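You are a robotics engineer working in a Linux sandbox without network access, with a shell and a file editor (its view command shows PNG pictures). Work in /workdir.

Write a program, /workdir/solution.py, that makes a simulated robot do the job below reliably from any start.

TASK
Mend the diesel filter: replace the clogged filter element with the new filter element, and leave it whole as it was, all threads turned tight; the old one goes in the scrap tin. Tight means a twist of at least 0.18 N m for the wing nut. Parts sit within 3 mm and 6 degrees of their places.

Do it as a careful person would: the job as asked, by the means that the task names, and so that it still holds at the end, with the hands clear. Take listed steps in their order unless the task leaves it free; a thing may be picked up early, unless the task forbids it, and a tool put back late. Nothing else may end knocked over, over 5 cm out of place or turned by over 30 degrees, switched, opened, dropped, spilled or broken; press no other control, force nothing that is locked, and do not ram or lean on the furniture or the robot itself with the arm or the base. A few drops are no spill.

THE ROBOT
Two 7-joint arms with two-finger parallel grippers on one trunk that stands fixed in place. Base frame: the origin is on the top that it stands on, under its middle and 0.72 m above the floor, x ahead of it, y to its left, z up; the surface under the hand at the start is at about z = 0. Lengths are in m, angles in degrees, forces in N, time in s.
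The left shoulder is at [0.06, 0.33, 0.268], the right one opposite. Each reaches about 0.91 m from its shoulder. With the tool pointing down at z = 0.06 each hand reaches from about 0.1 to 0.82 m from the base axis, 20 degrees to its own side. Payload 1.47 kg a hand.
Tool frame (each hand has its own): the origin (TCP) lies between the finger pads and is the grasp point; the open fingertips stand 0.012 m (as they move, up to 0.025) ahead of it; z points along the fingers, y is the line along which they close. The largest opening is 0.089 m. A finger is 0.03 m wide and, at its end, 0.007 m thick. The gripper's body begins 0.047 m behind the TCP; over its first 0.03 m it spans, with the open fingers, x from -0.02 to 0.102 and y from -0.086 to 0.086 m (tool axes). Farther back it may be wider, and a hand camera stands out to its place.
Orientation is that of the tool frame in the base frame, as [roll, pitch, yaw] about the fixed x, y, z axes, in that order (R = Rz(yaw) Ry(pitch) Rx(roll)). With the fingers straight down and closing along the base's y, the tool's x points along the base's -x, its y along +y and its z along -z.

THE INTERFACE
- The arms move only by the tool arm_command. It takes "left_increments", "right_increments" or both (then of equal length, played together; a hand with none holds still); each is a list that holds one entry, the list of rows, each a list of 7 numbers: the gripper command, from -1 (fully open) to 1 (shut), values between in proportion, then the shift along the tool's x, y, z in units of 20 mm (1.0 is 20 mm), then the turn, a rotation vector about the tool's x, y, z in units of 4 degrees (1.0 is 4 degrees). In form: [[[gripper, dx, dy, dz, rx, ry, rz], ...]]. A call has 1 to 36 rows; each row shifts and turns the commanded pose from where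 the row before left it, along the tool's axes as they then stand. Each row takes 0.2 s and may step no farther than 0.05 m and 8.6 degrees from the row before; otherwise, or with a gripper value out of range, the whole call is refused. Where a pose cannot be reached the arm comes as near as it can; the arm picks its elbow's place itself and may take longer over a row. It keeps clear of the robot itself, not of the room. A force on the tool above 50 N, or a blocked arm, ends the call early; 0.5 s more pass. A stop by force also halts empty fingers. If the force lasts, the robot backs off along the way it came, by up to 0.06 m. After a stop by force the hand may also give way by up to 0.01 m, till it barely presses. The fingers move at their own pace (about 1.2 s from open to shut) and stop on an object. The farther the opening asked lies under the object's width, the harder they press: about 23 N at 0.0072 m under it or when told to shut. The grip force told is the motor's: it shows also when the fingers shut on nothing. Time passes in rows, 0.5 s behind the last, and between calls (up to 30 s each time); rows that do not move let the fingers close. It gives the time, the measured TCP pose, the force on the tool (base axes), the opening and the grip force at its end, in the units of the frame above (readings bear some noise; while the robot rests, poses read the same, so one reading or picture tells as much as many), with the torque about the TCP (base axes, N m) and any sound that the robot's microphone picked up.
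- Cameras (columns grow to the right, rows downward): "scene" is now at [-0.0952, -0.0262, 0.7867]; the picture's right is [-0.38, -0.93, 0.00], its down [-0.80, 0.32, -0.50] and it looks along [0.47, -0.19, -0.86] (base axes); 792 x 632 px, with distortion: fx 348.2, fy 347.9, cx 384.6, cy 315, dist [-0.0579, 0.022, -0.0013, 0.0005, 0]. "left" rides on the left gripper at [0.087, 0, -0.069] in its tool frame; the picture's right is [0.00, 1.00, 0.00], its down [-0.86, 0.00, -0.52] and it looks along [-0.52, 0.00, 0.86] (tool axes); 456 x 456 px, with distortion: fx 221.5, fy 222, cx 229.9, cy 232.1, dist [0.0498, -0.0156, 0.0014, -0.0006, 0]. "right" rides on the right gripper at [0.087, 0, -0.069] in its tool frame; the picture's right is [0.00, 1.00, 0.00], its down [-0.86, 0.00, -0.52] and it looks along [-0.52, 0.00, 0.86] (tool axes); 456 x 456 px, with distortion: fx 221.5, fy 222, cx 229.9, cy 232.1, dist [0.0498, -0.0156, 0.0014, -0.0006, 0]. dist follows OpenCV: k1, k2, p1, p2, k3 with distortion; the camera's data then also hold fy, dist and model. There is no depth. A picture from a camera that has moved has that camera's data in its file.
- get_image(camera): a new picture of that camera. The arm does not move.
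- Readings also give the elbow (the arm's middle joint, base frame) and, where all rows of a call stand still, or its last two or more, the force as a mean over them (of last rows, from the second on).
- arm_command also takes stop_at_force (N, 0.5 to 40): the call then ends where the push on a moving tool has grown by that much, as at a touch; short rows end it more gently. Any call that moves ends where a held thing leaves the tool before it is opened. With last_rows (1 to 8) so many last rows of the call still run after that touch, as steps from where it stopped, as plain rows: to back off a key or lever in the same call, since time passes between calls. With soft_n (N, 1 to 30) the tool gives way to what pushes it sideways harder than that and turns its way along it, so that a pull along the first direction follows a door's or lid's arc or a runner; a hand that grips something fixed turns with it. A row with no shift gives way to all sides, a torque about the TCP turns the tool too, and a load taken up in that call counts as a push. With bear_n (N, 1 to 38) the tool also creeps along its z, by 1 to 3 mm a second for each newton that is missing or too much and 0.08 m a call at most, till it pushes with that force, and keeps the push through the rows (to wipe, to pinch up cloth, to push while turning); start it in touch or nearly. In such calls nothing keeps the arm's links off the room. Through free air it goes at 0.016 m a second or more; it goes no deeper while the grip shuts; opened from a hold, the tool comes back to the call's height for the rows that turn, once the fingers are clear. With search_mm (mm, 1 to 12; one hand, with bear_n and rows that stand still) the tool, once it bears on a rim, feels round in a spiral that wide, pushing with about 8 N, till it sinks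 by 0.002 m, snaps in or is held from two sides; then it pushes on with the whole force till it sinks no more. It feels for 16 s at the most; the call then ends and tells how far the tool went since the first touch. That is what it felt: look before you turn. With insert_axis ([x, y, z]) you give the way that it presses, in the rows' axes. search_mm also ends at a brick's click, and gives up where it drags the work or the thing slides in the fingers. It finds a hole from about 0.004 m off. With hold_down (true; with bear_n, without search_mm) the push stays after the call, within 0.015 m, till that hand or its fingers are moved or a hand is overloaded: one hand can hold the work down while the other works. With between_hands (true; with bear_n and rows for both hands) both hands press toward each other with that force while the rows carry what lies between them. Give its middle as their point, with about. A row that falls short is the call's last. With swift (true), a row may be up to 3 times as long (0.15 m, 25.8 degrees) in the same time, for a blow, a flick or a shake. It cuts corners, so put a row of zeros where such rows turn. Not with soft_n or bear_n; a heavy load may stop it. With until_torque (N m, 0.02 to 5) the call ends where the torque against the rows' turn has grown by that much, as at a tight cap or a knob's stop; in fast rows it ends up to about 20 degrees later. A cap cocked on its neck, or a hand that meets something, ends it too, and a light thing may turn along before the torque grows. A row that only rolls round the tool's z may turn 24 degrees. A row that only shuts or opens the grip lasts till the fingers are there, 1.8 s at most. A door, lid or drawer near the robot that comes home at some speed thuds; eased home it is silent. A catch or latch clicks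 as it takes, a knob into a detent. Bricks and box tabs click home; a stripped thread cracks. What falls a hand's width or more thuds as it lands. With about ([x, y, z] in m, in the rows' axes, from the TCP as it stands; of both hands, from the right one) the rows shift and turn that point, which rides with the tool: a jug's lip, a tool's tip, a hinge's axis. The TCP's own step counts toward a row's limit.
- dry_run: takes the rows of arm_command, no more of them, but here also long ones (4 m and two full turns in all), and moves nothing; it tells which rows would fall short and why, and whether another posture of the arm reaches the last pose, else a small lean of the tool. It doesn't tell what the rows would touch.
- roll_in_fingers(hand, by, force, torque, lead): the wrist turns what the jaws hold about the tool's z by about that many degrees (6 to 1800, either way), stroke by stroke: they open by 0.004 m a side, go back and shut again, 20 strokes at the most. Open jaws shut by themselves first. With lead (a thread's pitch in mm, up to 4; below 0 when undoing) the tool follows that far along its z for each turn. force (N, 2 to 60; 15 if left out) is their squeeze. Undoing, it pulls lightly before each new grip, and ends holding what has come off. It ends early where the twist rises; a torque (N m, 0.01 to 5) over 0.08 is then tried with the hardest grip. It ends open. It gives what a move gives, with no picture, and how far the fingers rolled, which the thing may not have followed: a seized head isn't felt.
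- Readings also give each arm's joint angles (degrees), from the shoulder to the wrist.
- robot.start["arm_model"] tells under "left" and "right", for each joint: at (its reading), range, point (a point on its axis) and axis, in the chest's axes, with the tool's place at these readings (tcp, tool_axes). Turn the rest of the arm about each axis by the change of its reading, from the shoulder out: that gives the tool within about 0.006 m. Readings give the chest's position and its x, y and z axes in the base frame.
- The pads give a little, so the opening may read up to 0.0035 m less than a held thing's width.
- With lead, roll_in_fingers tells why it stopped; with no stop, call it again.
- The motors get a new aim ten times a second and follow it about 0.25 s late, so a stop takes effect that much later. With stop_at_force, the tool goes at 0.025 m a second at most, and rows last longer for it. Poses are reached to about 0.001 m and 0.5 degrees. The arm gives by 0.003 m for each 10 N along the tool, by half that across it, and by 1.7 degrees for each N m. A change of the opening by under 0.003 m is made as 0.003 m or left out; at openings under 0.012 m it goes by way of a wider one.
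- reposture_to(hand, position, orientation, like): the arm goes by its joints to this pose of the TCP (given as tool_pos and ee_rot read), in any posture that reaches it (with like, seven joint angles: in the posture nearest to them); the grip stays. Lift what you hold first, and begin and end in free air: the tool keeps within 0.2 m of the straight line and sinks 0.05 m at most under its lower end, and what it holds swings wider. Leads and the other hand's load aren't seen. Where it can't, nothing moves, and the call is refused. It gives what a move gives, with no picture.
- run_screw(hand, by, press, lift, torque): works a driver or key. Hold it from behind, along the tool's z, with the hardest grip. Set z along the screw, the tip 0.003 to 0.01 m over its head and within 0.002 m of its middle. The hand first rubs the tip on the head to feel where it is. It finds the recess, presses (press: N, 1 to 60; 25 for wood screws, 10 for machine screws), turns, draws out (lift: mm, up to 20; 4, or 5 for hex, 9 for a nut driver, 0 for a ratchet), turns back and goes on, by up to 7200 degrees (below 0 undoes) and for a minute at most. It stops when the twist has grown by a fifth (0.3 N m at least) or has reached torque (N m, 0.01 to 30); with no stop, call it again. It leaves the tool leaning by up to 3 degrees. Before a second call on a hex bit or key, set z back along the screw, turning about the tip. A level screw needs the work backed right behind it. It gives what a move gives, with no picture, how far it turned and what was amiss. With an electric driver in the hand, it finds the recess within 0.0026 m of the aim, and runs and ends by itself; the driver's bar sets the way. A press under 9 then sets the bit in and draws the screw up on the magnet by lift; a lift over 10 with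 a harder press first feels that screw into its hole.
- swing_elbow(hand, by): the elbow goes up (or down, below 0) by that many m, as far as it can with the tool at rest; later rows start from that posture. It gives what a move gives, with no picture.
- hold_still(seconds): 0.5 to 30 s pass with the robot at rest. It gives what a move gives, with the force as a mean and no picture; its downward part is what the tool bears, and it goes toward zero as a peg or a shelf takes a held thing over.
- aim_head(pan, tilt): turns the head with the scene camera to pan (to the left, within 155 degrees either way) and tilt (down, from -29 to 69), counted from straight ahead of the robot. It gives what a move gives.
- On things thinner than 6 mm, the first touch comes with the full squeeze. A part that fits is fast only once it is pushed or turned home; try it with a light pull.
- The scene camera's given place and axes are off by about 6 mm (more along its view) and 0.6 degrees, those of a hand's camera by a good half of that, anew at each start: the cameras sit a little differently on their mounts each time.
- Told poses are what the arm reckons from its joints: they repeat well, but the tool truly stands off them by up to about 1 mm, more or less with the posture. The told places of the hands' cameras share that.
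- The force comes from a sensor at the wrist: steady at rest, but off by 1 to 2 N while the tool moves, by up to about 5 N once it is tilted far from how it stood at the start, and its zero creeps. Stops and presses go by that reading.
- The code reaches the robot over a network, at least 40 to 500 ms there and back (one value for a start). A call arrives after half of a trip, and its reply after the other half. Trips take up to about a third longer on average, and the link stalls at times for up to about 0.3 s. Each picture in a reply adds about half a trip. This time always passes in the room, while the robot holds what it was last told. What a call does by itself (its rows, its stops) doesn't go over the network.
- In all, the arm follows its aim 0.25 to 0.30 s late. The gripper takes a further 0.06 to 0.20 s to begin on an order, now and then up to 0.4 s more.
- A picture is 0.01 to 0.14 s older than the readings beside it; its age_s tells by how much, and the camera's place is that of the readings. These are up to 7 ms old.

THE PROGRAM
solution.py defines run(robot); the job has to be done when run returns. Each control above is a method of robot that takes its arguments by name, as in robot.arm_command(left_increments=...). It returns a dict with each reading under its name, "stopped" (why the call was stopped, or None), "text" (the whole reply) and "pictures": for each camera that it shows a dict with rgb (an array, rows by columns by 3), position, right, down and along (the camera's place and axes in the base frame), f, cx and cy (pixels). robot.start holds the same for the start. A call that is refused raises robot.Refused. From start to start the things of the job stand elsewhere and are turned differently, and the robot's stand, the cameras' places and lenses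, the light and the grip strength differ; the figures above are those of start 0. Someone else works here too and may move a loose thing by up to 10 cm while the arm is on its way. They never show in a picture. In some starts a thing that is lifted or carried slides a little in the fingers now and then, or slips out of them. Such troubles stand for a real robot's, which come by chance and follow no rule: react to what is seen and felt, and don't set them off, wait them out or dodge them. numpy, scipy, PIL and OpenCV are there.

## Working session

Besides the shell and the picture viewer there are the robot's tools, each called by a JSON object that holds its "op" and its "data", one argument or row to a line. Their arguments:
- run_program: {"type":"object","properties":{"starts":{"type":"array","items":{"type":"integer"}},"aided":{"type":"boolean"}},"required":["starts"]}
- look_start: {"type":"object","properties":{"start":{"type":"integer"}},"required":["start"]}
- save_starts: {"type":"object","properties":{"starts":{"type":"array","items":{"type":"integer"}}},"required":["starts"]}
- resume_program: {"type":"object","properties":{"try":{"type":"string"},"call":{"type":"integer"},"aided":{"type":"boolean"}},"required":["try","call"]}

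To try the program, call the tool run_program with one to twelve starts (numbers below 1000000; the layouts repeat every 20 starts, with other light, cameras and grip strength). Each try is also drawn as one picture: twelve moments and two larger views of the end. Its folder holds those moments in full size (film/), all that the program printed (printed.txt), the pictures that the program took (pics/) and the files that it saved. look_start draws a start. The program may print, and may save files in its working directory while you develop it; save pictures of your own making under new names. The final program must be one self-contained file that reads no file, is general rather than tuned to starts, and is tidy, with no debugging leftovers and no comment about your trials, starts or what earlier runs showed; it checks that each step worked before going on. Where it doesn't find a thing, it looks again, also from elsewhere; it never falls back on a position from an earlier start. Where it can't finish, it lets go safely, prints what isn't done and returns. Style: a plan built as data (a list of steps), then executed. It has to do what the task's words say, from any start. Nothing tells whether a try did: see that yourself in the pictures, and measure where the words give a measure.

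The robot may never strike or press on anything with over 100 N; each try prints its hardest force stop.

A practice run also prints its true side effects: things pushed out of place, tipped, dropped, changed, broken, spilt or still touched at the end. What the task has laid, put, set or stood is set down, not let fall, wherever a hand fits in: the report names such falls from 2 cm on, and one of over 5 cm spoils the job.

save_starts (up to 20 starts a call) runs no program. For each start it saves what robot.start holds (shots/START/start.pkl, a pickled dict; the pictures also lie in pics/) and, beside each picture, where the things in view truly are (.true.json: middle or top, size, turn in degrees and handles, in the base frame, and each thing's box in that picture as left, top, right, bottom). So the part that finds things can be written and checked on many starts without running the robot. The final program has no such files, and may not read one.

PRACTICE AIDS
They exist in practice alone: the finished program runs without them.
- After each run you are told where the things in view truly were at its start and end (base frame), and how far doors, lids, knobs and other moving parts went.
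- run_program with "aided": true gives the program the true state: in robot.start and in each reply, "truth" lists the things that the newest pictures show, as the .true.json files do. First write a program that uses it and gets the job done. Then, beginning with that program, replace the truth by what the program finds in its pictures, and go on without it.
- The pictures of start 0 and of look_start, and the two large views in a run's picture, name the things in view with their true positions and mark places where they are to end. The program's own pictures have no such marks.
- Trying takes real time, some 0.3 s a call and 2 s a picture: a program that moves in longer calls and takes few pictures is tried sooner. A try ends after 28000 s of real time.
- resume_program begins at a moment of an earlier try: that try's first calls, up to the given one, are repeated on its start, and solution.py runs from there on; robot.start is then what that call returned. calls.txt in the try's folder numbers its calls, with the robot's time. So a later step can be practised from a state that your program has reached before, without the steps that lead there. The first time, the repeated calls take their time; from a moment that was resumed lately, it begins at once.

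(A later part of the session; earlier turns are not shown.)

View /workdir/pics/m0.png

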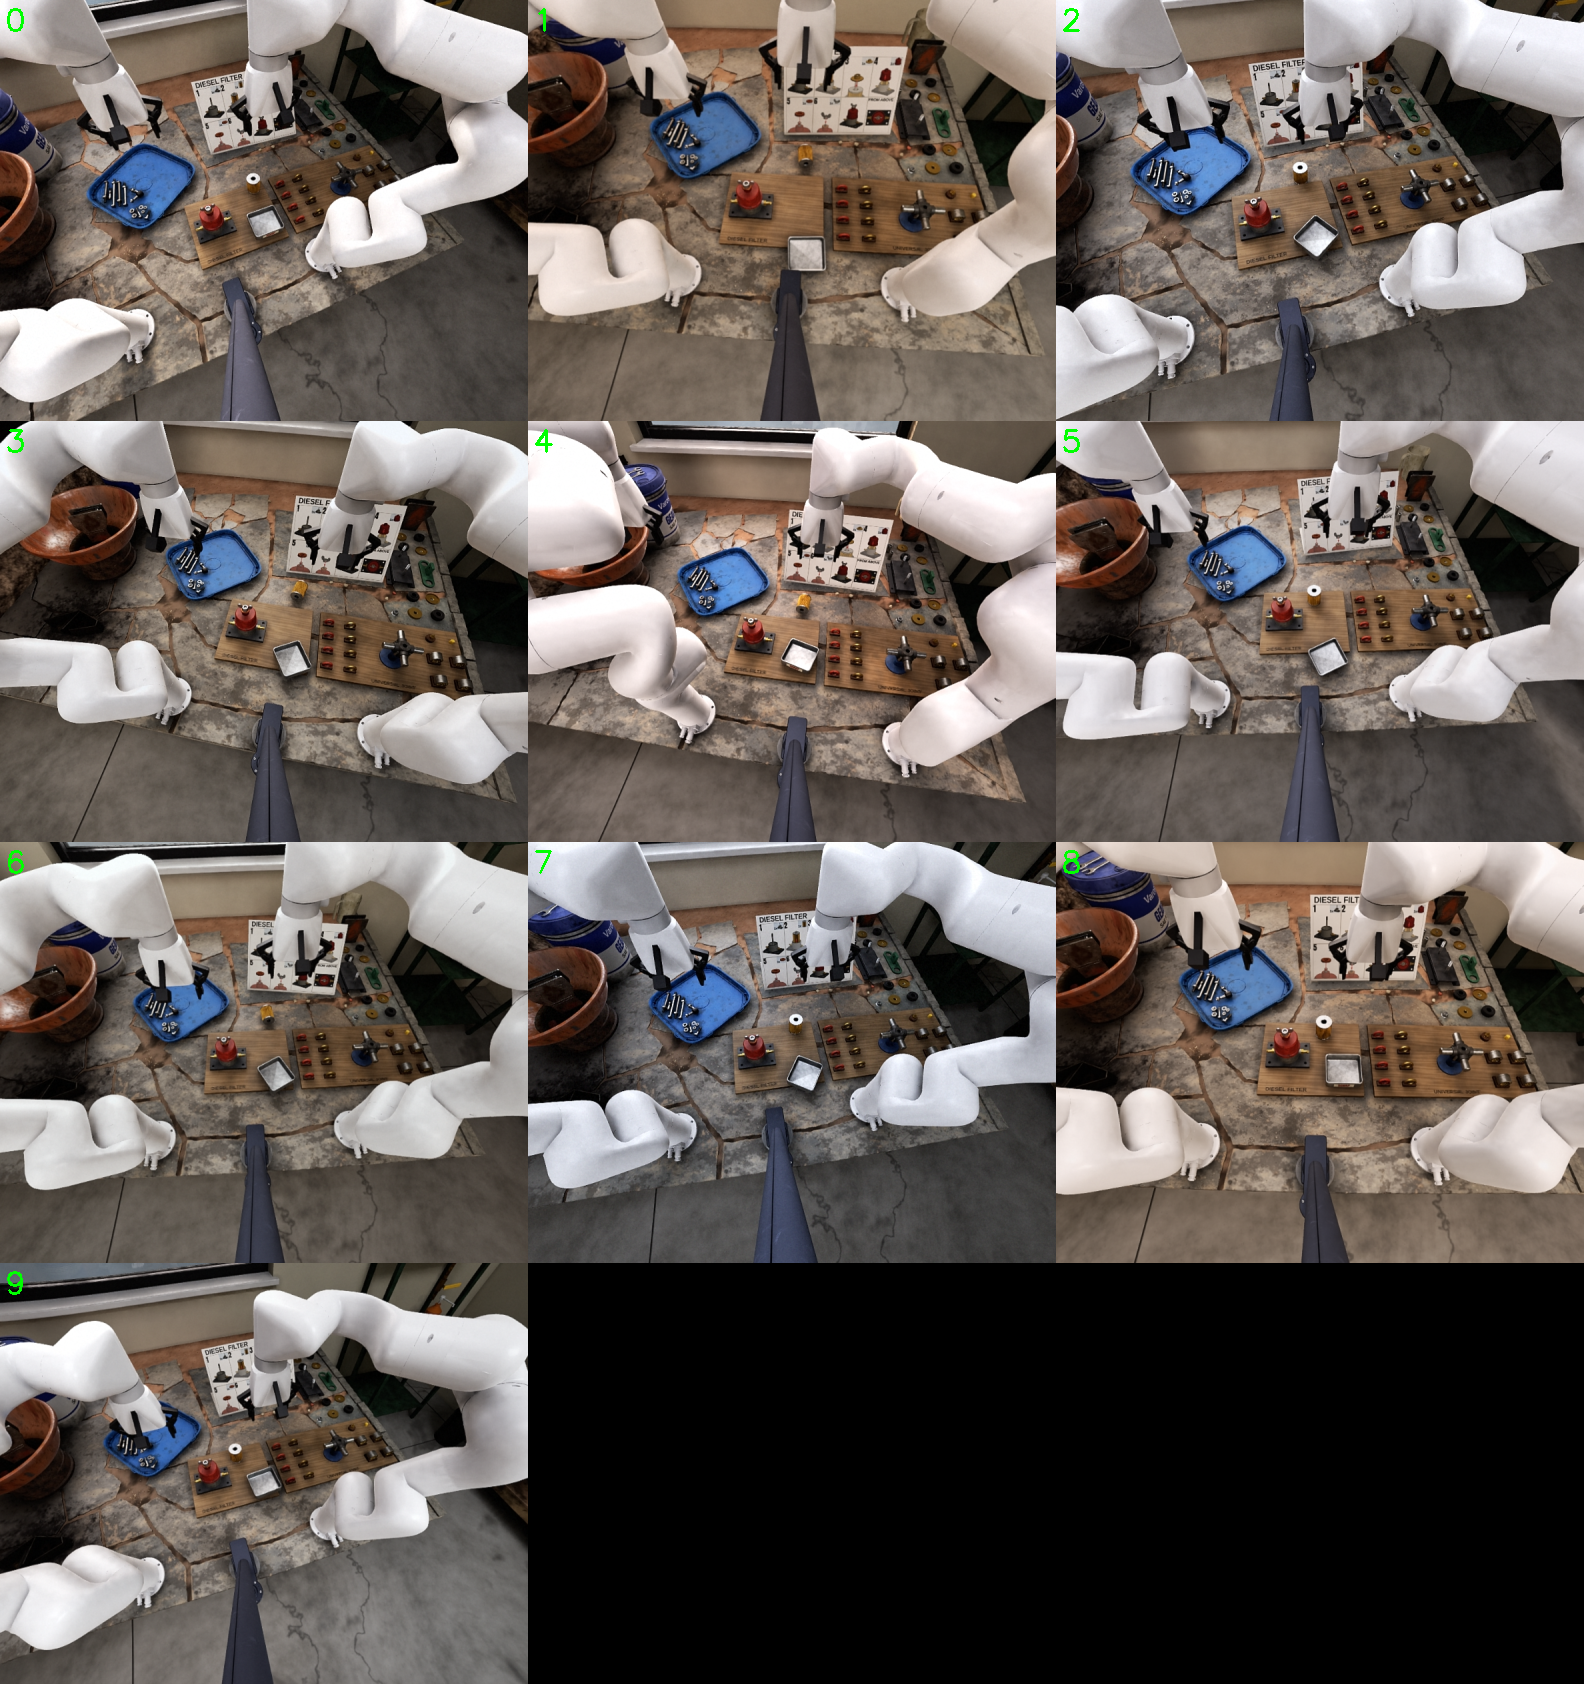

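View /workdir/pics/m1.png

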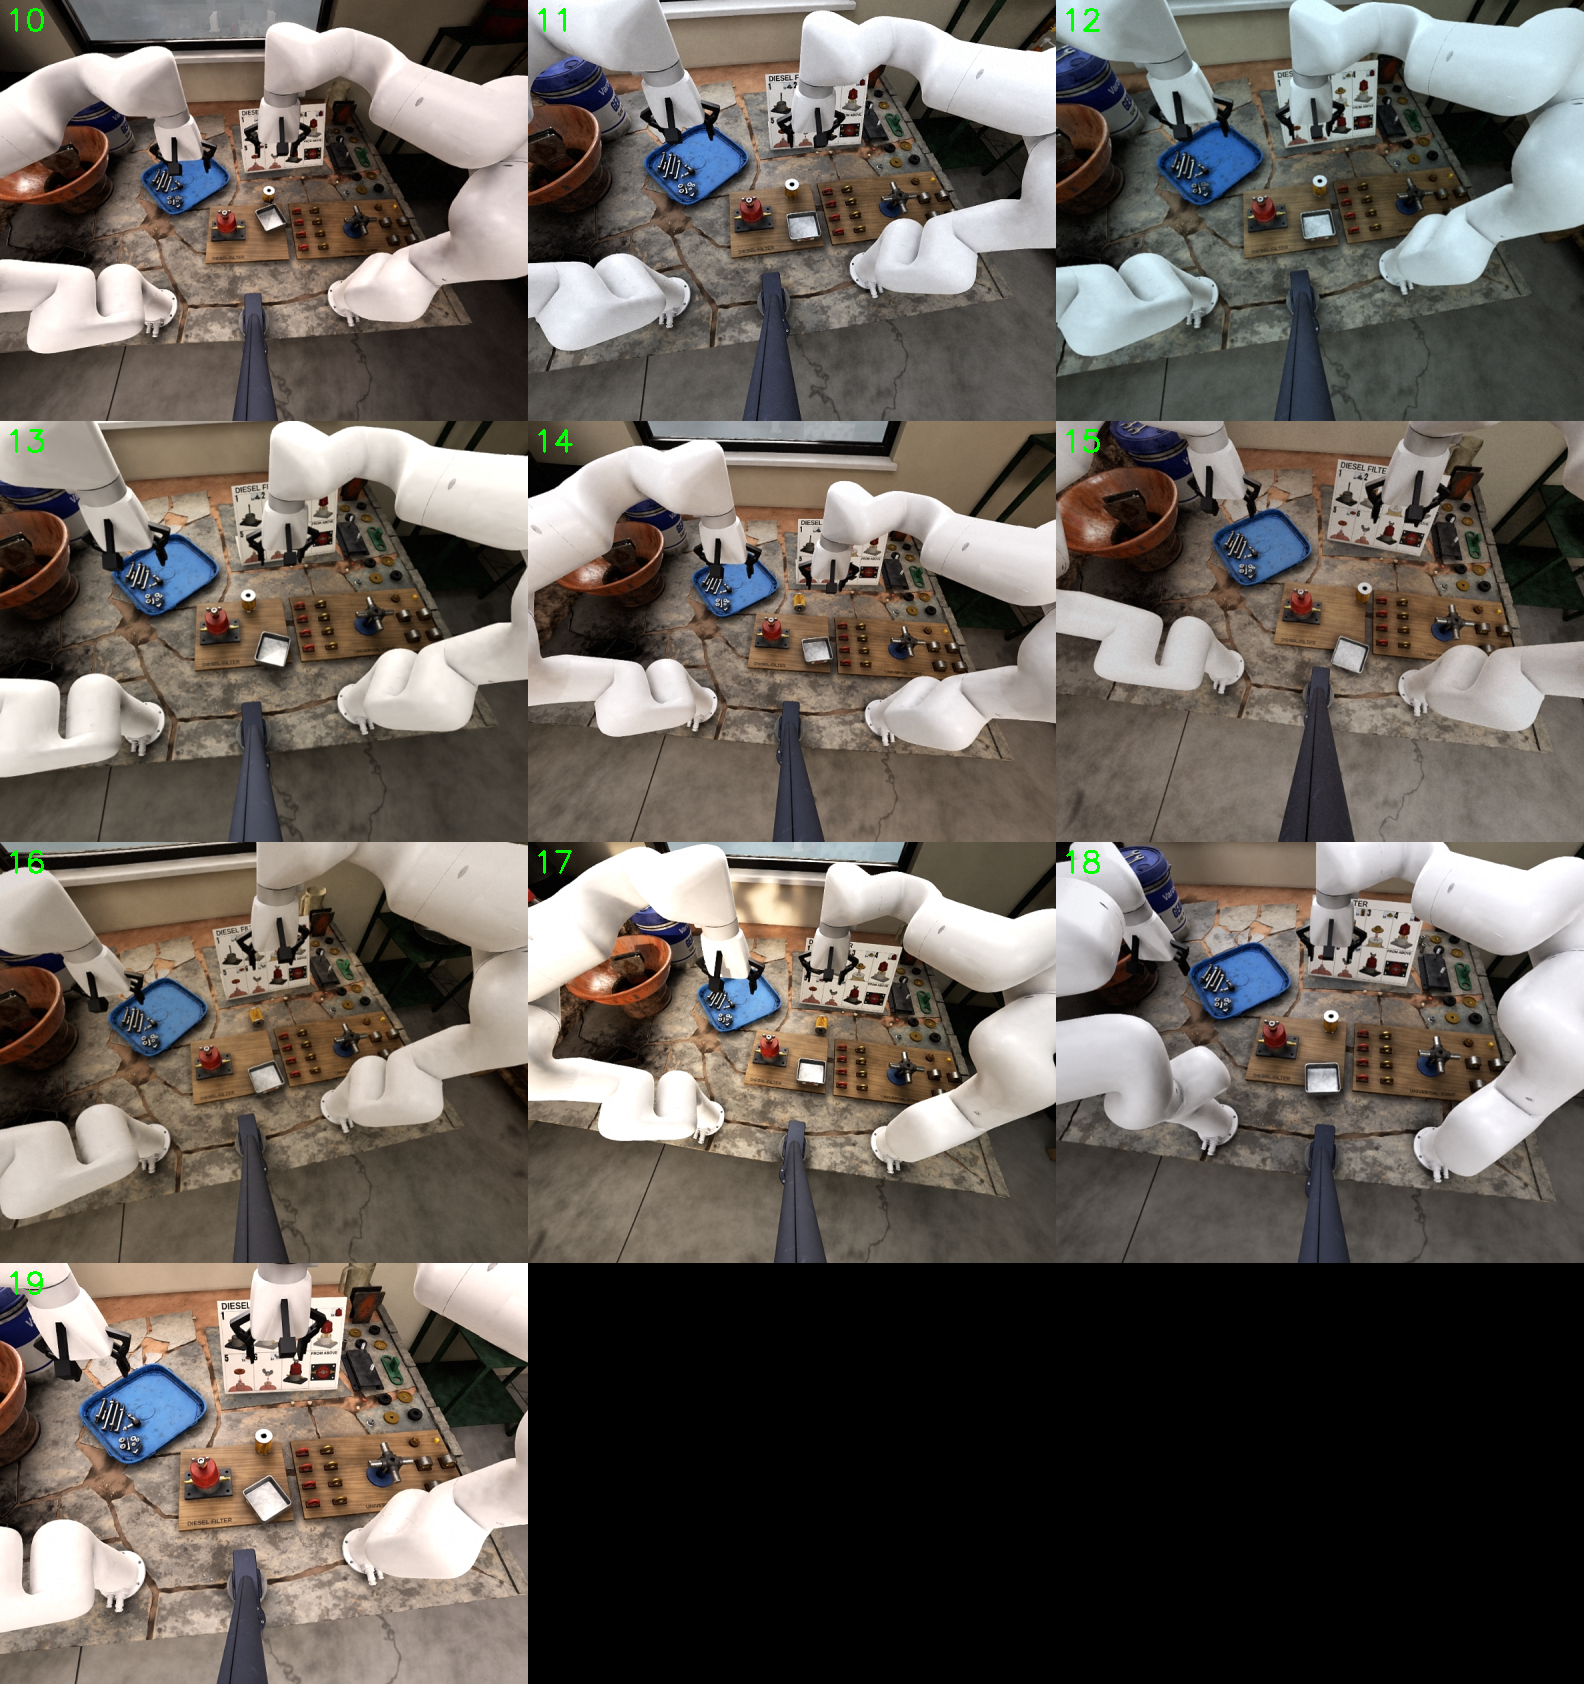

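```bash
cd /workdir; mkdir -p dev; cat > dev/lib0.py <<'E'
import numpy as np, cv2, pickle, os
from scipy.spatial.transform import Rotation as Rot

def rpy(a): return Rot.from_euler('xyz', a, degrees=True).as_matrix()
def Rz(a): return Rot.from_euler('z', a, degrees=True).as_matrix()
def Ry(a): return Rot.from_euler('y', a, degrees=True).as_matrix()
def Rx(a): return Rot.from_euler('x', a, degrees=True).as_matrix()
DOWN = np.diag([-1., 1., -1.])
CAMP = np.array([0.087, 0, -0.069])
def down(yaw, lean=0):
    return Rz(yaw) @ DOWN @ Ry(lean)
def gcmd(w): return float(np.clip(1 - 2 * w / 0.089, -1, 1))

class Bot:
    def __init__(s, robot):
        s.r = robot; s.last = robot.start; s.grip = {'left': -1., 'right': -1.}; s.n = 0
        for h in s.grip:
            s.grip[h] = 1. if s.last[h + '_finger_force'] > 5 else gcmd(s.last[h + '_width'])
        s.truth = {}
        s.note(robot.start)
    def note(s, rep):
        for t in (rep.get('truth') or {}).get('things', []) if isinstance(rep.get('truth'), dict) else (rep.get('truth') or []):
            s.truth[t['name']] = t
        if 'left_tool_pos' in rep: s.last = rep
        return rep
    def pos(s, h): return np.array(s.last[h + '_tool_pos'], float)
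    def rot(s, h): return rpy(s.last[h + '_ee_rot'])
    def show(s, h, tag=''):
        l = s.last
        print(f"[{l['time_s']:.1f}] {tag} p={l[h+'_tool_pos']} r={l[h+'_ee_rot']} F={l[h+'_force']} T={l[h+'_torque']} w={l[h+'_width']} ff={l[h+'_finger_force']} q={l[h+'_joint angles']} stop={l['stopped']}")
        extra = [x for x in l['text'].split('\n') if not x.startswith(('left_', 'right_', 'time_s', 'chest', 'head'))]
        if extra: print('      ', ' | '.join(extra))
    def rows(s, h, p, R, step=0.04, turn=8.0, p0=None, R0=None):
        p0 = s.pos(h) if p0 is None else p0; R0 = s.rot(h) if R0 is None else R0
        rv = Rot.from_matrix(R0.T @ R).as_rotvec(degrees=True)
        n = int(max(1, np.ceil(np.linalg.norm(p - p0) / step), np.ceil(np.linalg.norm(rv) / turn)))
        out = []
        for i in range(n):
            Ri = R0 @ Rot.from_rotvec(rv * i / n, degrees=True).as_matrix()
            out.append([s.grip[h]] + list(Ri.T @ (p - p0) / n / 0.02) + list(rv / n / 4))
        return [[float(x) for x in r] for r in out]
    def send(s, h, rows, **kw):
        for i in range(0, len(rows), 36):
            s.note(s.r.arm_command(**{h + '_increments': [rows[i:i + 36]]}, **kw))
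            if s.last['stopped']: break
        return s.last
    def move(s, h, p, R=None, step=0.04, turn=8.0, tag='move', **kw):
        R = s.rot(h) if R is None else R
        s.send(h, s.rows(h, np.array(p, float), R, step, turn), **kw)
        s.show(h, tag + f' ->{np.round(p,4)}')
        return s.last
    def jaw(s, h, w, n=1):
        s.grip[h] = gcmd(w)
        s.send(h, [[s.grip[h], 0, 0, 0, 0, 0, 0]] * n); s.show(h, f'jaw {w}')
    def snap(s, cam, name):
        rep = s.note(s.r.get_image(camera=cam))
        pic = rep['pictures'][cam]
        cv2.imwrite(f'{name}.png', pic['rgb'][:, :, ::-1])
        pickle.dump(dict(pic=pic, rep={k: v for k, v in s.last.items() if k != 'pictures'}), open(f'{name}.pkl', 'wb'))
        return pic
    def look(s, h, target, dist, R, name, **kw):
        along = R @ np.array([-0.5155, 0, 0.857])
        s.move(h, np.array(target) - along * dist - R @ CAMP, R, **kw)
        return s.snap(h, name)
E
cat > dev/e1.py <<'E'
def run(robot):
    b = Bot(robot)
    print(os.getcwd(), os.listdir('.'), os.path.exists('/workdir/dev'))
    print(type(robot.start.get('truth')))
    print([a for a in dir(robot) if not a.startswith('_')])
    F = np.array([0.3, -0.009, 0.0])
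    b.move('left', [0.3, 0.35, 0.35])
    print(b.last['text']); print(b.last.keys(), b.last['pictures'].keys())
    b.look('right', [0.63, -0.27, 0.09], 0.25, down(0, -15), 'sheet1')
    b.move('right', [0.35, -0.2, 0.35], down(0))
    b.look('right', [0.3, -0.009, 0.15], 0.17, down(0), 'f1')
    b.look('right', [0.3, -0.009, 0.15], 0.17, down(90), 'f2')
    b.look('right', [0.3, -0.009, 0.13], 0.17, down(45,-30), 'f3')
    b.move('right', [0.35, -0.1, 0.3], down(0))
    b.look('right', [0.406, -0.204, 0.07], 0.17, down(0), 'n1')
    b.look('right', [0.24, -0.184, 0.03], 0.22, down(0), 't1')
    b.snap('scene', 's1')
E
cat dev/lib0.py dev/e1.py > solution.py
python3 - <<'E'
import pickle,numpy as np,cv2
s=pickle.load(open('/workdir/shots/0/start.pkl','rb'))
p=s['pictures']['scene']
def ray(p,u,v):
    K=np.array([[p['f'],0,p['cx']],[0,p['fy'],p['cy']],[0,0,1]])
    x,y=cv2.undistortPoints(np.array([[[u,v]]],float),K,p['dist'])[0,0]
    return p['right']*x+p['down']*y+p['along']
for u,v in [(316,231),(445,201)]:
    d=ray(p,u,v); print(p['position']+d*(0.0-p['position'][2])/d[2])
for u,v in [(288,124)]:
    d=ray(p,u,v); print([p['position']+d*(z-p['position'][2])/d[2] for z in (.1,.15,.2,.25)])
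E
```

```text
[ 6.84842636e-01 -1.15478608e-01  1.11022302e-16]
[ 0.65486585 -0.5422925   0.        ]
[array([ 1.1076394 , -0.15372975,  0.1       ]), array([ 1.02005826, -0.14444405,  0.15      ]), array([ 0.93247711, -0.13515836,  0.2       ]), array([ 0.84489597, -0.12587266,  0.25      ])]
```

```bash
cd /workdir; sed -i 's/\[0.63, -0.27, 0.09\], 0.25, down(0, -15)/[0.76, -0.33, 0.11], 0.30, down(0, -20)/' dev/e1.py; cat dev/lib0.py dev/e1.py > solution.py; python3 -c "
exec(open('dev/lib0.py').read())
R=down(0,-20); print(R, R@np.array([-0.5155, 0, 0.857])); a=R@np.array([-0.5155, 0, 0.857]); print(np.array([0.76, -0.33, 0.11])-a*.3-R@CAMP)"
```

```text
[[-0.93969262  0.          0.34202014]
 [ 0.          1.          0.        ]
 [-0.34202014  0.         -0.93969262]] [ 0.77752281  0.         -0.62900519]
[ 0.63209581 -0.33        0.26361852]
```

{"op": "run_program", "data": {
  "starts": [0],
  "aided": true
}}

```text
start 0: the program ran to its end; ended at 21 s after 16 calls; force stops 0; side effects: none; picture: runs/002_start0/film.png
truly, at the start (base frame, m): new filter element middle [0.406, -0.204, 0.05], turned 57.0 degrees; filter cover middle [0.3, -0.009, 0.106], turned -90.0 degrees; copper washer middle [0.3, -0.009, 0.143], turned -90.0 degrees; wing nut middle [0.3, -0.009, 0.157], turned -90.0 degrees; scrap tin middle [0.24, -0.184, 0.033], turned -90.0 degrees; rubber seal middle [0.321, -0.309, 0.033], turned -90.0 degrees; rubber seal middle [0.379, -0.309, 0.033], turned -90.0 degrees; rubber seal middle [0.263, -0.309, 0.033], turned -90.0 degrees; rubber seal middle [0.205, -0.309, 0.033], turned -90.0 degrees; dust ring middle [0.321, -0.389, 0.033], turned -90.0 degrees; dust ring middle [0.379, -0.389, 0.033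], turned -90.0 degrees; dust ring middle [0.263, -0.389, 0.033], turned -90.0 degrees; filter body middle [0.3, -0.009, 0.084], turned -90.0 degrees; filter board middle [0.3, -0.084, 0.008], turned -90.0 degrees; dust ring middle [0.205, -0.389, 0.033], turned -90.0 degrees; thick short bolt middle [0.452, 0.219, 0.011], turned 67.0 degrees
truly, at the end (base frame, m): new filter element middle [0.406, -0.204, 0.05], turned 57.0 degrees; filter cover middle [0.3, -0.009, 0.106], turned -90.0 degrees; copper washer middle [0.3, -0.009, 0.143], turned -90.0 degrees; wing nut middle [0.3, -0.009, 0.157], turned -90.0 degrees; scrap tin middle [0.24, -0.184, 0.033], turned -90.0 degrees; rubber seal middle [0.205, -0.309, 0.033], turned -90.0 degrees; rubber seal middle [0.263, -0.309, 0.033], turned -90.0 degrees; filter board middle [0.3, -0.084, 0.008], turned -90.0 degrees; rubber seal middle [0.321, -0.309, 0.033], turned -90.0 degrees; filter body middle [0.3, -0.009, 0.084], turned -90.0 degrees; dust ring middle [0.205, -0.389, 0.033], turned -90.0 degrees; rubber seal middle [0.379, -0.309, 0.033], turned -90.0 degrees; dust ring middle [0.263, -0.389, 0.033], turned -90.0 degrees; dust ring middle [0.321, -0.389, 0.033], turned -90.0 degrees; dust ring middle [0.379, -0.389, 0.033], turned -90.0 degrees; lorry joint cross middle [0.28, -0.536, 0.094], turned -90.0 degrees
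w', 'right_tool_pos', 'right_ee_rot', 'right_force', 'right_torque', 'right_width', 'right_finger_force', 'right_joint angles', 'right_elbow', "left joints allow a turn about the tool's z of", 'chest position', 'chest axes', 'head pan, tilt', 'truth', 'pictures']) dict_keys([])
[5.7] move ->[ 0.6321 -0.33    0.2636] p=[0.6323, -0.3305, 0.2646] r=[-179.8, 19.7, -179.9] F=[0.0, 0.4, 0.1] T=[-0.04, 0.0, -0.02] w=0.0887 ff=0.1 q=[112.2, -14.3, -107.3, 111.3, -20.4, 45.9, -166.1] stop=None
       right joints allow a turn about the tool's z of: [350.0, -30.0]
[8.3] move ->[ 0.35 -0.2   0.35] p=[0.3497, -0.1999, 0.3484] r=[179.8, 0.8, 179.8] F=[0.0, 0.0, 0.0] T=[0.01, 0.01, 0.0] w=0.0887 ff=0.1 q=[68.1, -38.7, -29.7, 125.6, -18.5, 88.5, -135.5] stop=None
       right joints allow a turn about the tool's z of: [360.0, -100.0]
[10.1] move ->[ 0.2994 -0.009   0.2267] p=[0.298, -0.0082, 0.2267] r=[-179.7, -0.2, -180.0] F=[0.4, 0.0, 0.3] T=[0.02, 0.05, 0.0] w=0.0887 ff=0.1 q=[78.1, -13.8, -22.9, 130.5, -6.0, 62.8, -121.4] stop=None
       right joints allow a turn about the tool's z of: [300.0, -100.0]
[13.4] move ->[ 0.3    -0.0096  0.2267] p=[0.3001, -0.0102, 0.2266] r=[179.8, 0.2, -89.8] F=[0.4, -0.1, 0.1] T=[0.02, 0.05, 0.0] w=0.0887 ff=0.0 q=[142.4, -57.5, -66.8, 126.7, -50.8, 86.6, -175.4] stop=None
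       right joints allow a turn about the tool's z of: [360.0, -10.0]
[15.6] move ->[ 0.2725 -0.0365  0.1961] p=[0.2723, -0.0361, 0.1965] r=[179.7, 30.1, -135.4] F=[-0.1, -0.4, 0.6] T=[0.01, 0.03, 0.02] w=0.0887 ff=0.0 q=[113.0, -63.6, -53.8, 160.7, -75.6, 59.2, -116.9] stop=None
       right joints allow a turn about the tool's z of: [360.0, -60.0]
[17.7] move ->[ 0.35 -0.1   0.3 ] p=[0.3502, -0.1, 0.3006] r=[-180.0, -0.2, 180.0] F=[0.3, -0.5, 0.4] T=[0.06, 0.04, 0.0] w=0.0887 ff=0.0 q=[116.5, -48.0, -54.6, 122.9, -37.1, 90.0, -106.6] stop=None
       right joints allow a turn about the tool's z of: [310.0, -100.0]
[19.3] move ->[ 0.4054 -0.204   0.1467] p=[0.4062, -0.205, 0.1464] r=[180.0, 0.2, -179.8] F=[0.4, -0.1, 0.4] T=[0.02, 0.05, 0.01] w=0.0887 ff=0.0 q=[103.6, -59.1, -72.9, 140.0, -57.6, 76.5, -115.7] stop=None
       right joints allow a turn about the tool's z of: [330.0, -70.0]
[21.1] move ->[ 0.2136 -0.184   0.1495] p=[0.2139, -0.1836, 0.1492] r=[-179.7, 0.3, -180.0] F=[0.7, 0.0, 0.3] T=[0.01, 0.09, -0.01] w=0.0887 ff=0.1 q=[92.1, -71.8, -45.6, 167.2, -43.7, 81.2, -97.0] stop=None
       right joints allow a turn about the tool's z of: [360.0, -100.0]
```

```bash
cd /workdir; ls runs runs/002_start0 runs/002_start0/*/; head -c 2500 runs/002_start0/printed.txt; cat runs/002_start0/calls.txt
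cat > mont.py <<'E'
import sys,cv2,numpy as np
out,sc,cols=sys.argv[1],float(sys.argv[2]),int(sys.argv[3])
ims=[]
for f in sys.argv[4:]:
    crop=None
    if ':' in f: f,c=f.split(':'); crop=list(map(int,c.split(',')))
    im=cv2.imread(f)
    if crop: im=im[crop[1]:crop[3],crop[0]:crop[2]]
    im=cv2.resize(im,None,fx=sc,fy=sc,interpolation=cv2.INTER_CUBIC if sc>1 else cv2.INTER_AREA)
    cv2.putText(im,'/'.join(f.split('/')[-2:])[-28:],(3,14),0,.45,(0,255,0),1)
    ims.append(im)
H=max(i.shape[0] for i in ims);W=max(i.shape[1] for i in ims)
ims=[np.pad(i,((0,H-i.shape[0]),(0,W-i.shape[1]),(0,0))) for i in ims]
while len(ims)%cols: ims.append(np.zeros_like(ims[0]))
cv2.imwrite(out,np.vstack([np.hstack(ims[r:r+cols]) for r in range(0,len(ims),cols)]))
E
R=runs/002_start0; python3 mont.py pics/a.png 1.7 2 $R/sheet1.png $R/f1.png $R/f2.png $R/f3.png
```

```text
runs:
002_start0

runs/002_start0:
calls.txt
f1.pkl
f1.png
f2.pkl
f2.png
f3.pkl
f3.png
film
film.png
n1.pkl
n1.png
pics
printed.txt
s1.pkl
s1.png
sheet1.pkl
sheet1.png
solution.py
t1.pkl
t1.png

runs/002_start0/film/:
00_0s.png
01_0s.png
02_6s.png
03_6s.png
04_13s.png
05_13s.png
06_19s.png
07_19s.png
08_21s.png
09_21s.png
10_21s.png
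11_21s.png

runs/002_start0/pics/:
000_left.json
000_left.png
000_right.json
000_right.png
000_scene.json
000_scene.png
004_right.json
004_right.png
007_right.json
007_right.png
010_right.json
010_right.png
012_right.json
012_right.png
016_right.json
016_right.png
018_right.json
018_right.png
019_scene.json
019_scene.png
/workdir/runs/002_start0 ['.link', 'solution.py', 'printed.txt', 'pics'] True
<class 'list'>
['Refused', 'start']
[3.0] move ->[0.3  0.35 0.35] p=[0.3007, 0.3487, 0.3507] r=[180.0, 0.0, -180.0] F=[-0.2, -0.5, 0.0] T=[0.08, -0.03, 0.01] w=0.0887 ff=0.1 q=[35.4, -52.0, -22.1, 133.3, -17.4, 96.2, -160.6] stop=None
       left joints allow a turn about the tool's z of: [90.0, -360.0]
time_s: 3.0
left_tool_pos: [0.3007, 0.3487, 0.3507]
left_ee_rot: [180.0, 0.0, -180.0]
left_force: [-0.2, -0.5, 0.0]
left_torque: [0.08, -0.03, 0.01]
left_width: 0.0887
left_finger_force: 0.1
left_joint angles: [35.4, -52.0, -22.1, 133.3, -17.4, 96.2, -160.6]
left_elbow: [-0.092, 0.462, 0.4869]
right_tool_pos: [0.3267, -0.2159, 0.3978]
right_ee_rot: [-180.0, -0.1, -180.0]
right_force: [0.1, -0.1, 0.0]
right_torque: [0.01, 0.01, 0.0]
right_width: 0.0887
right_finger_force: 0.2
right_joint angles: [63.8, -39.5, -24.4, 118.8, -15.4, 97.8, -137.6]
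right_elbow: [0.0141, -0.474, 0.525]
left joints allow a turn about the tool's z of: [90.0, -360.0]
chest position: [-0.0002, -0.0002, 0.2679]
chest axes: [[1.0, 0.0, 0.0], [0.0, 1.0, 0.0], [0.0, 0.0, 1.0]]
head pan, tilt: [-22.0, 59.8]
dict_keys(['stopped', 'text', 'time_s', 'left_tool_pos', 'left_ee_rot', 'left_force', 'left_torque', 'left_width', 'left_finger_force', 'left_joint angles', 'left_elbow', 'right_tool_pos', 'right_ee_rot', 'right_force', 'right_torque', 'right_width', 'right_finger_force', 'right_joint angles', 'right_elbow', "left joints allow a turn about the tool's z of", 'chest position', 'chest axes', 'head pan, tilt', 'truth', 'pictures']) dict_keys([])
[5.7] move ->[ 0.6321 -0.33    0.2636] p=[0.6323, -0.3305, 0.2646] r=[-179.8, 19.7, -179.9] F=[0.0, 0.4, 0.1] T=[-0.04, 0.0, -0.02] w=0.0887 ff=0.1 q=[112.2, -14.3, -107.3, 111.3, -20.4, 45.9, -166.1] stop=None
       right joints allow a turn about the tool's z of: [350.0, -30.0]
[8.3] move ->[ 0.35 -0.2   0.35] p=[0.3497, -0.1999, 0.3484] r=[179.8, 0.8, 179.8] F=[0.0, 0.0, 0.0] T=[0.01, 0.01, 0.0] w=0.0887 ff=0.1 q=[68.1, -38.7, -29.7, 125.6, -18.5, 88.5, -135.5] stop=None
       right joints allow a turn about the tool's z of: [360.0, -100.0]
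[10.1] move ->[ 0.2994 -0.009   0.2267] p=[0.298, -0.0082, 0.2267] r=[-179.7, -0.2, -180.0] F=[0.4, 0.0, 0.3] T=[0.02, 0.05, 0.0] w=0.0887 ff=0.1 q=[78.1, -13.8, -22.9, 130.5, -6.0, 62.8, -121.4] stop=None
       right joints allow a turn about the tool's z of: [300.0, -100.0]
[13.4] move ->[ 0.3    -0.0096  0.2267] p=[0.3001, -0.01 3.0 s arm_command
2 5.7 s arm_command
3 5.8 s get_image
4 8.3 s arm_command
5 10.1 s arm_command
6 10.2 s get_image
7 13.4 s arm_command
8 13.5 s get_image
9 15.6 s arm_command
10 15.7 s get_image
11 17.7 s arm_command
12 19.3 s arm_command
13 19.4 s get_image
14 21.1 s arm_command
15 21.2 s get_image
16 21.3 s get_image
```

View /workdir/pics/a.png

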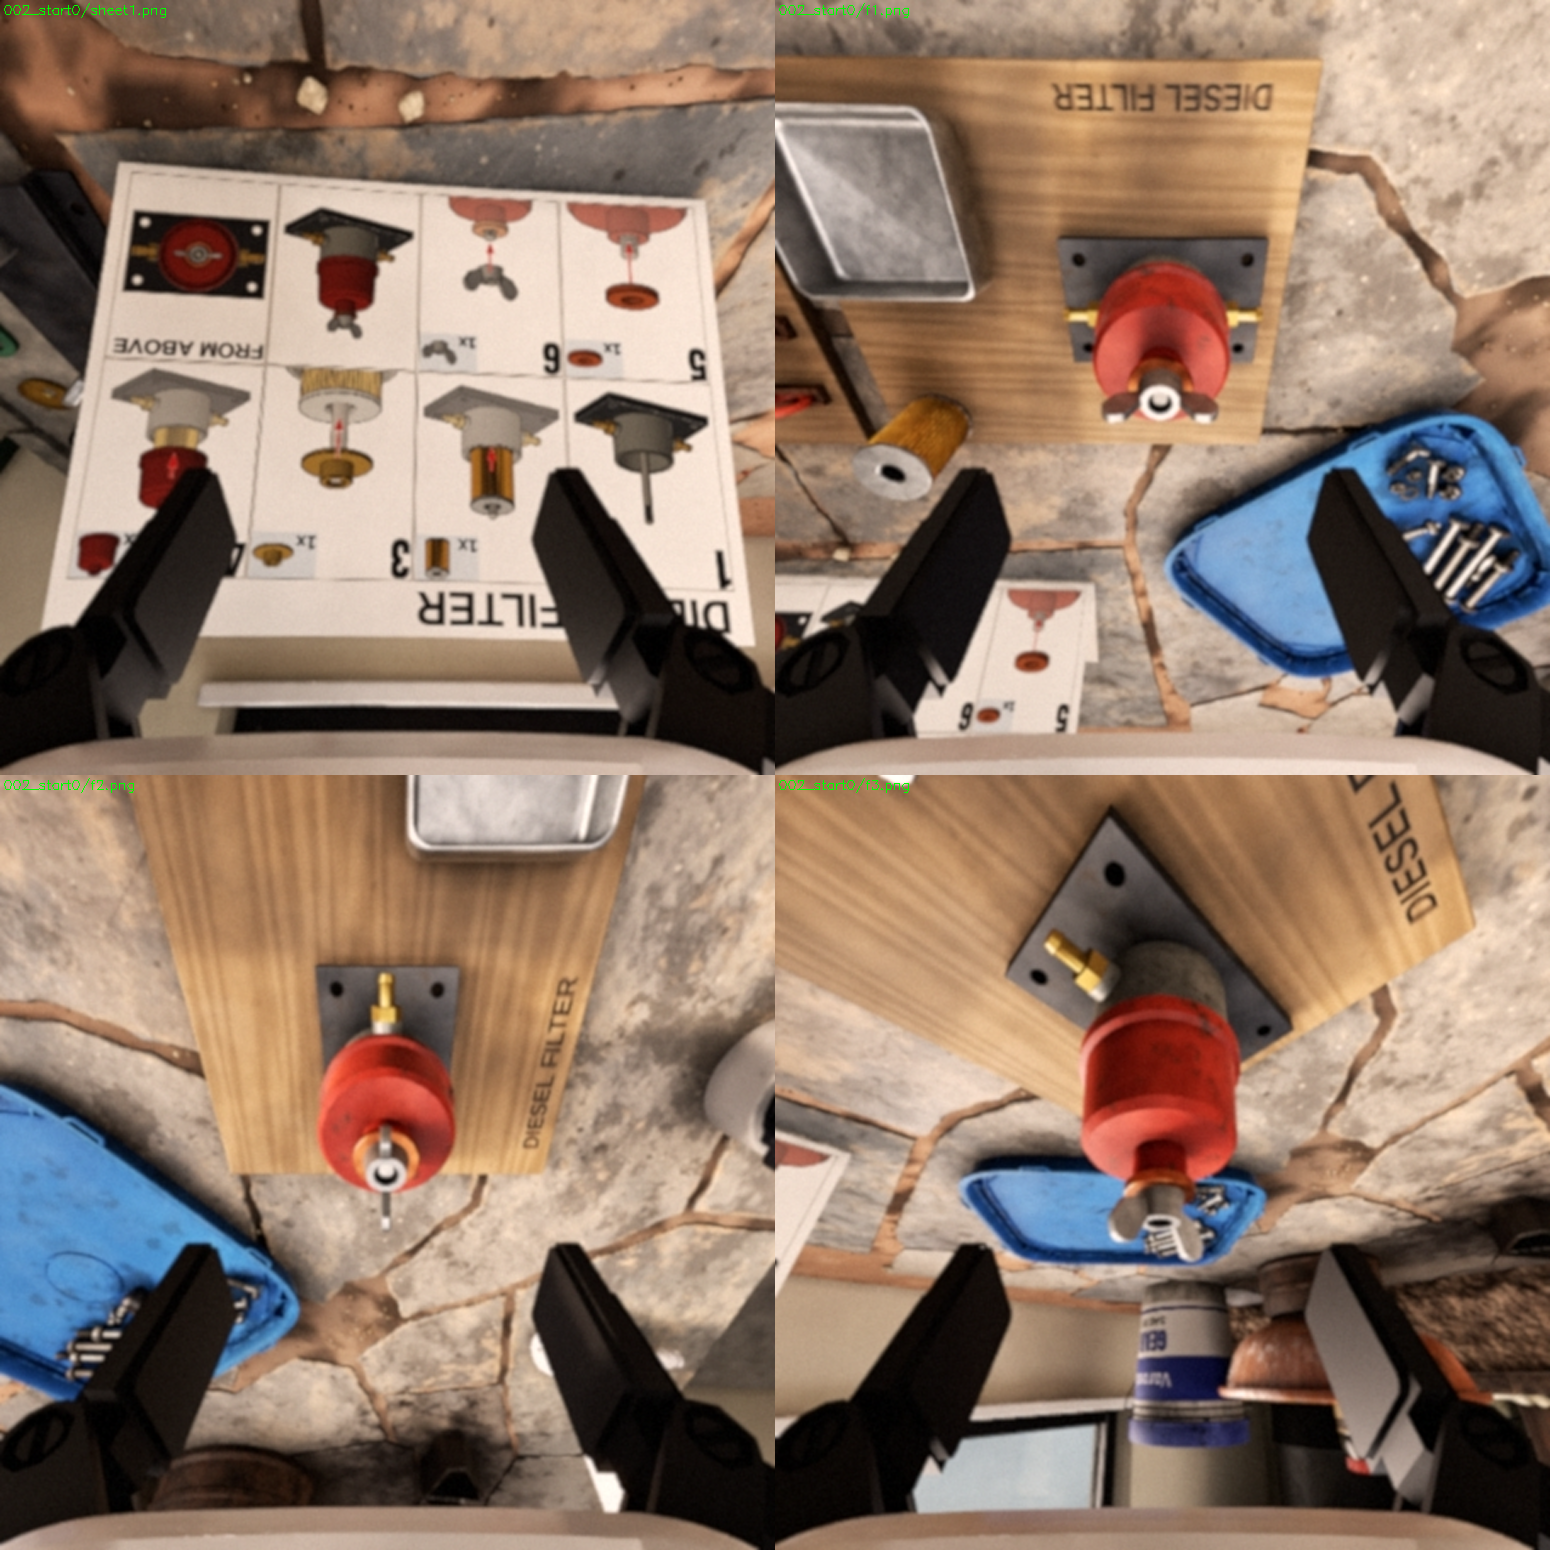

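```bash
cd /workdir; R=runs/002_start0; python3 -c "
import cv2
im=cv2.imread('$R/sheet1.png')[85:385,20:450][::-1,::-1]
cv2.imwrite('pics/a.png',cv2.resize(im,None,fx=3,fy=3,interpolation=cv2.INTER_CUBIC))"; python3 mont.py pics/b.png 1.5 2 $R/n1.png $R/t1.png
```

```text
(no output)
```

View /workdir/pics/a.png

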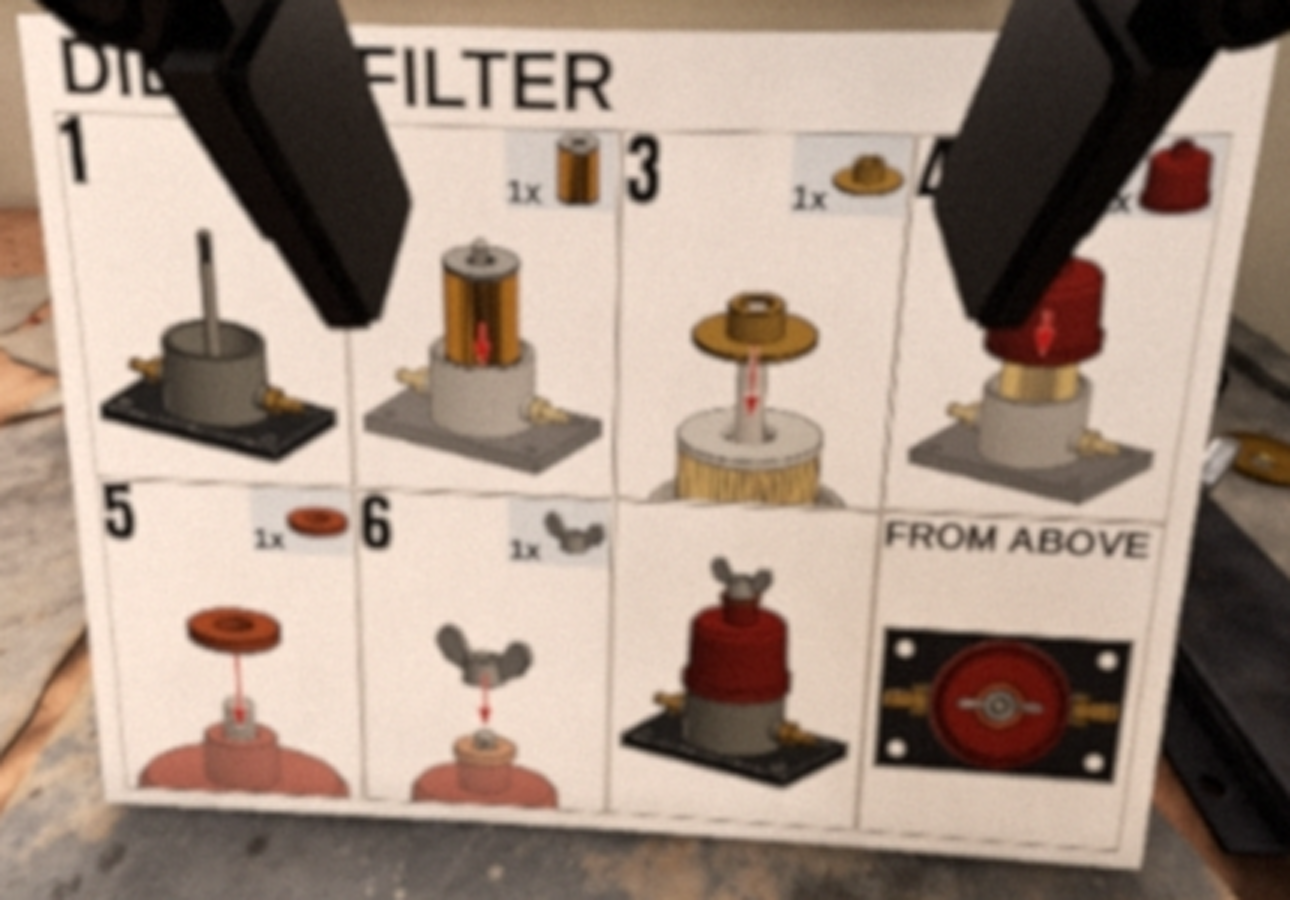

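View /workdir/pics/b.png

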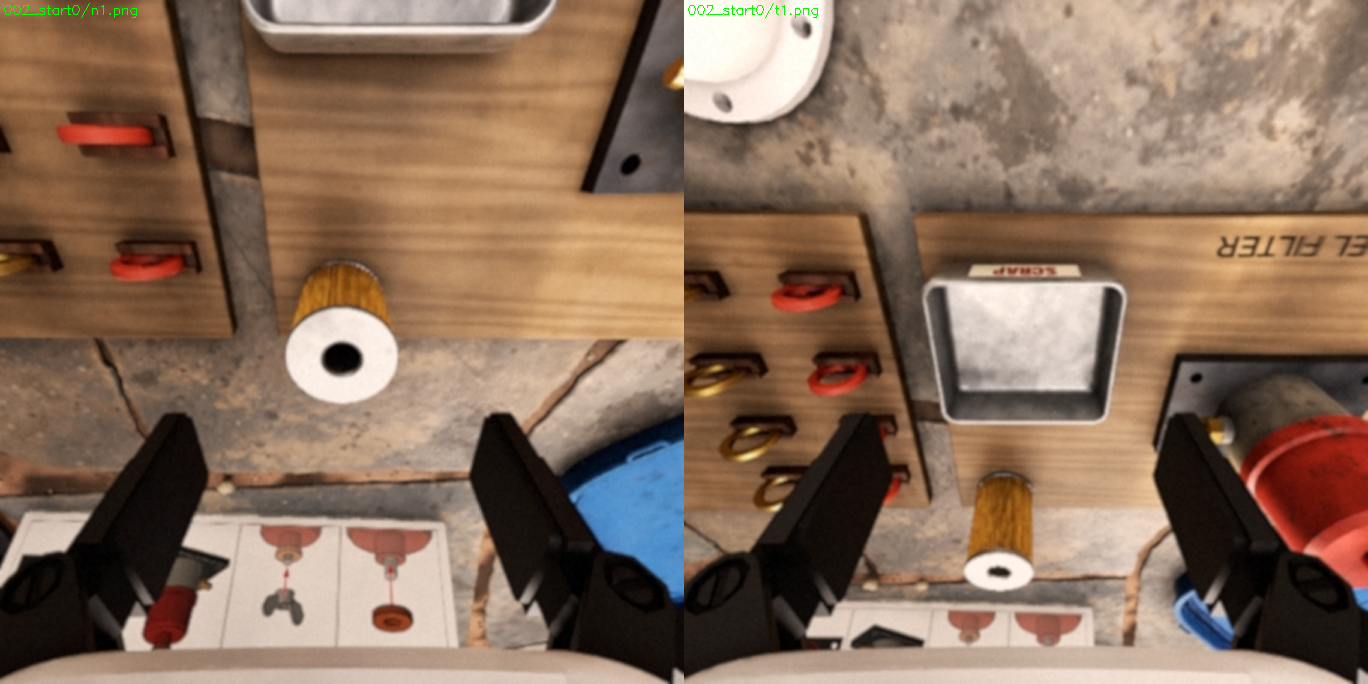

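```bash
cd /workdir; cat > dev/e2.py <<'E'
def run(robot):
    b = Bot(robot)
    b.move('left', [0.3, 0.35, 0.35], down(0))
    b.move('right', [0.2, -0.03, 0.25], down(90))
    h='right'
    for w in [0.089, 0.075, 0.06, 0.05, 0.04, 0.03, 0.02, 0.01, 0.0]:
        b.move(h, [0.2, -0.03, 0.05], down(90), step=0.03)
        b.jaw(h, w)
        b.move(h, [0.2, -0.03, 0.02], down(90), step=0.002, stop_at_force=2, tag='touch')
        b.note(robot.hold_still(seconds=0.5)); b.show(h,'still')
        b.move(h, [0.2, -0.03, 0.05], down(90), step=0.03)
        b.snap(h, f'w{int(w*1000)}')
    b.move(h, [0.2, -0.03, 0.15], down(90), step=0.04)
    for i in range(3):
        b.send(h, [[1,0,0,0,0,0,0]]); b.show(h,'zero')
    b.send(h, [[1,0.025,0,0,0,0,0]]); b.show(h,'0.5mm')
    b.send(h, [[1,0.025,0,0,0,0,0]]); b.show(h,'0.5mm')
    b.send(h, [[1,0.01,0,0,0,0,0]]); b.show(h,'0.2mm')
    b.send(h, [[1,0.01,0,0,0,0,0]]); b.show(h,'0.2mm')
    b.send(h, [[1,-0.01,0,0,0,0,0]]); b.show(h,'-0.2mm')
    b.send(h, [[1,-0.01,0,0,0,0,0]]); b.show(h,'-0.2mm')
    b.send(h, [[1,-0.025,0,0,0,0,0]]); b.show(h,'-0.5mm')
    b.send(h, [[1,-0.025,0,0,0,0,0]]); b.show(h,'-0.5mm')
    for i in range(4): b.move(h, [0.2, -0.03, 0.15], down(90), step=0.04)
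E
cat dev/lib0.py dev/e2.py > solution.py
```

```text
(no output)
```

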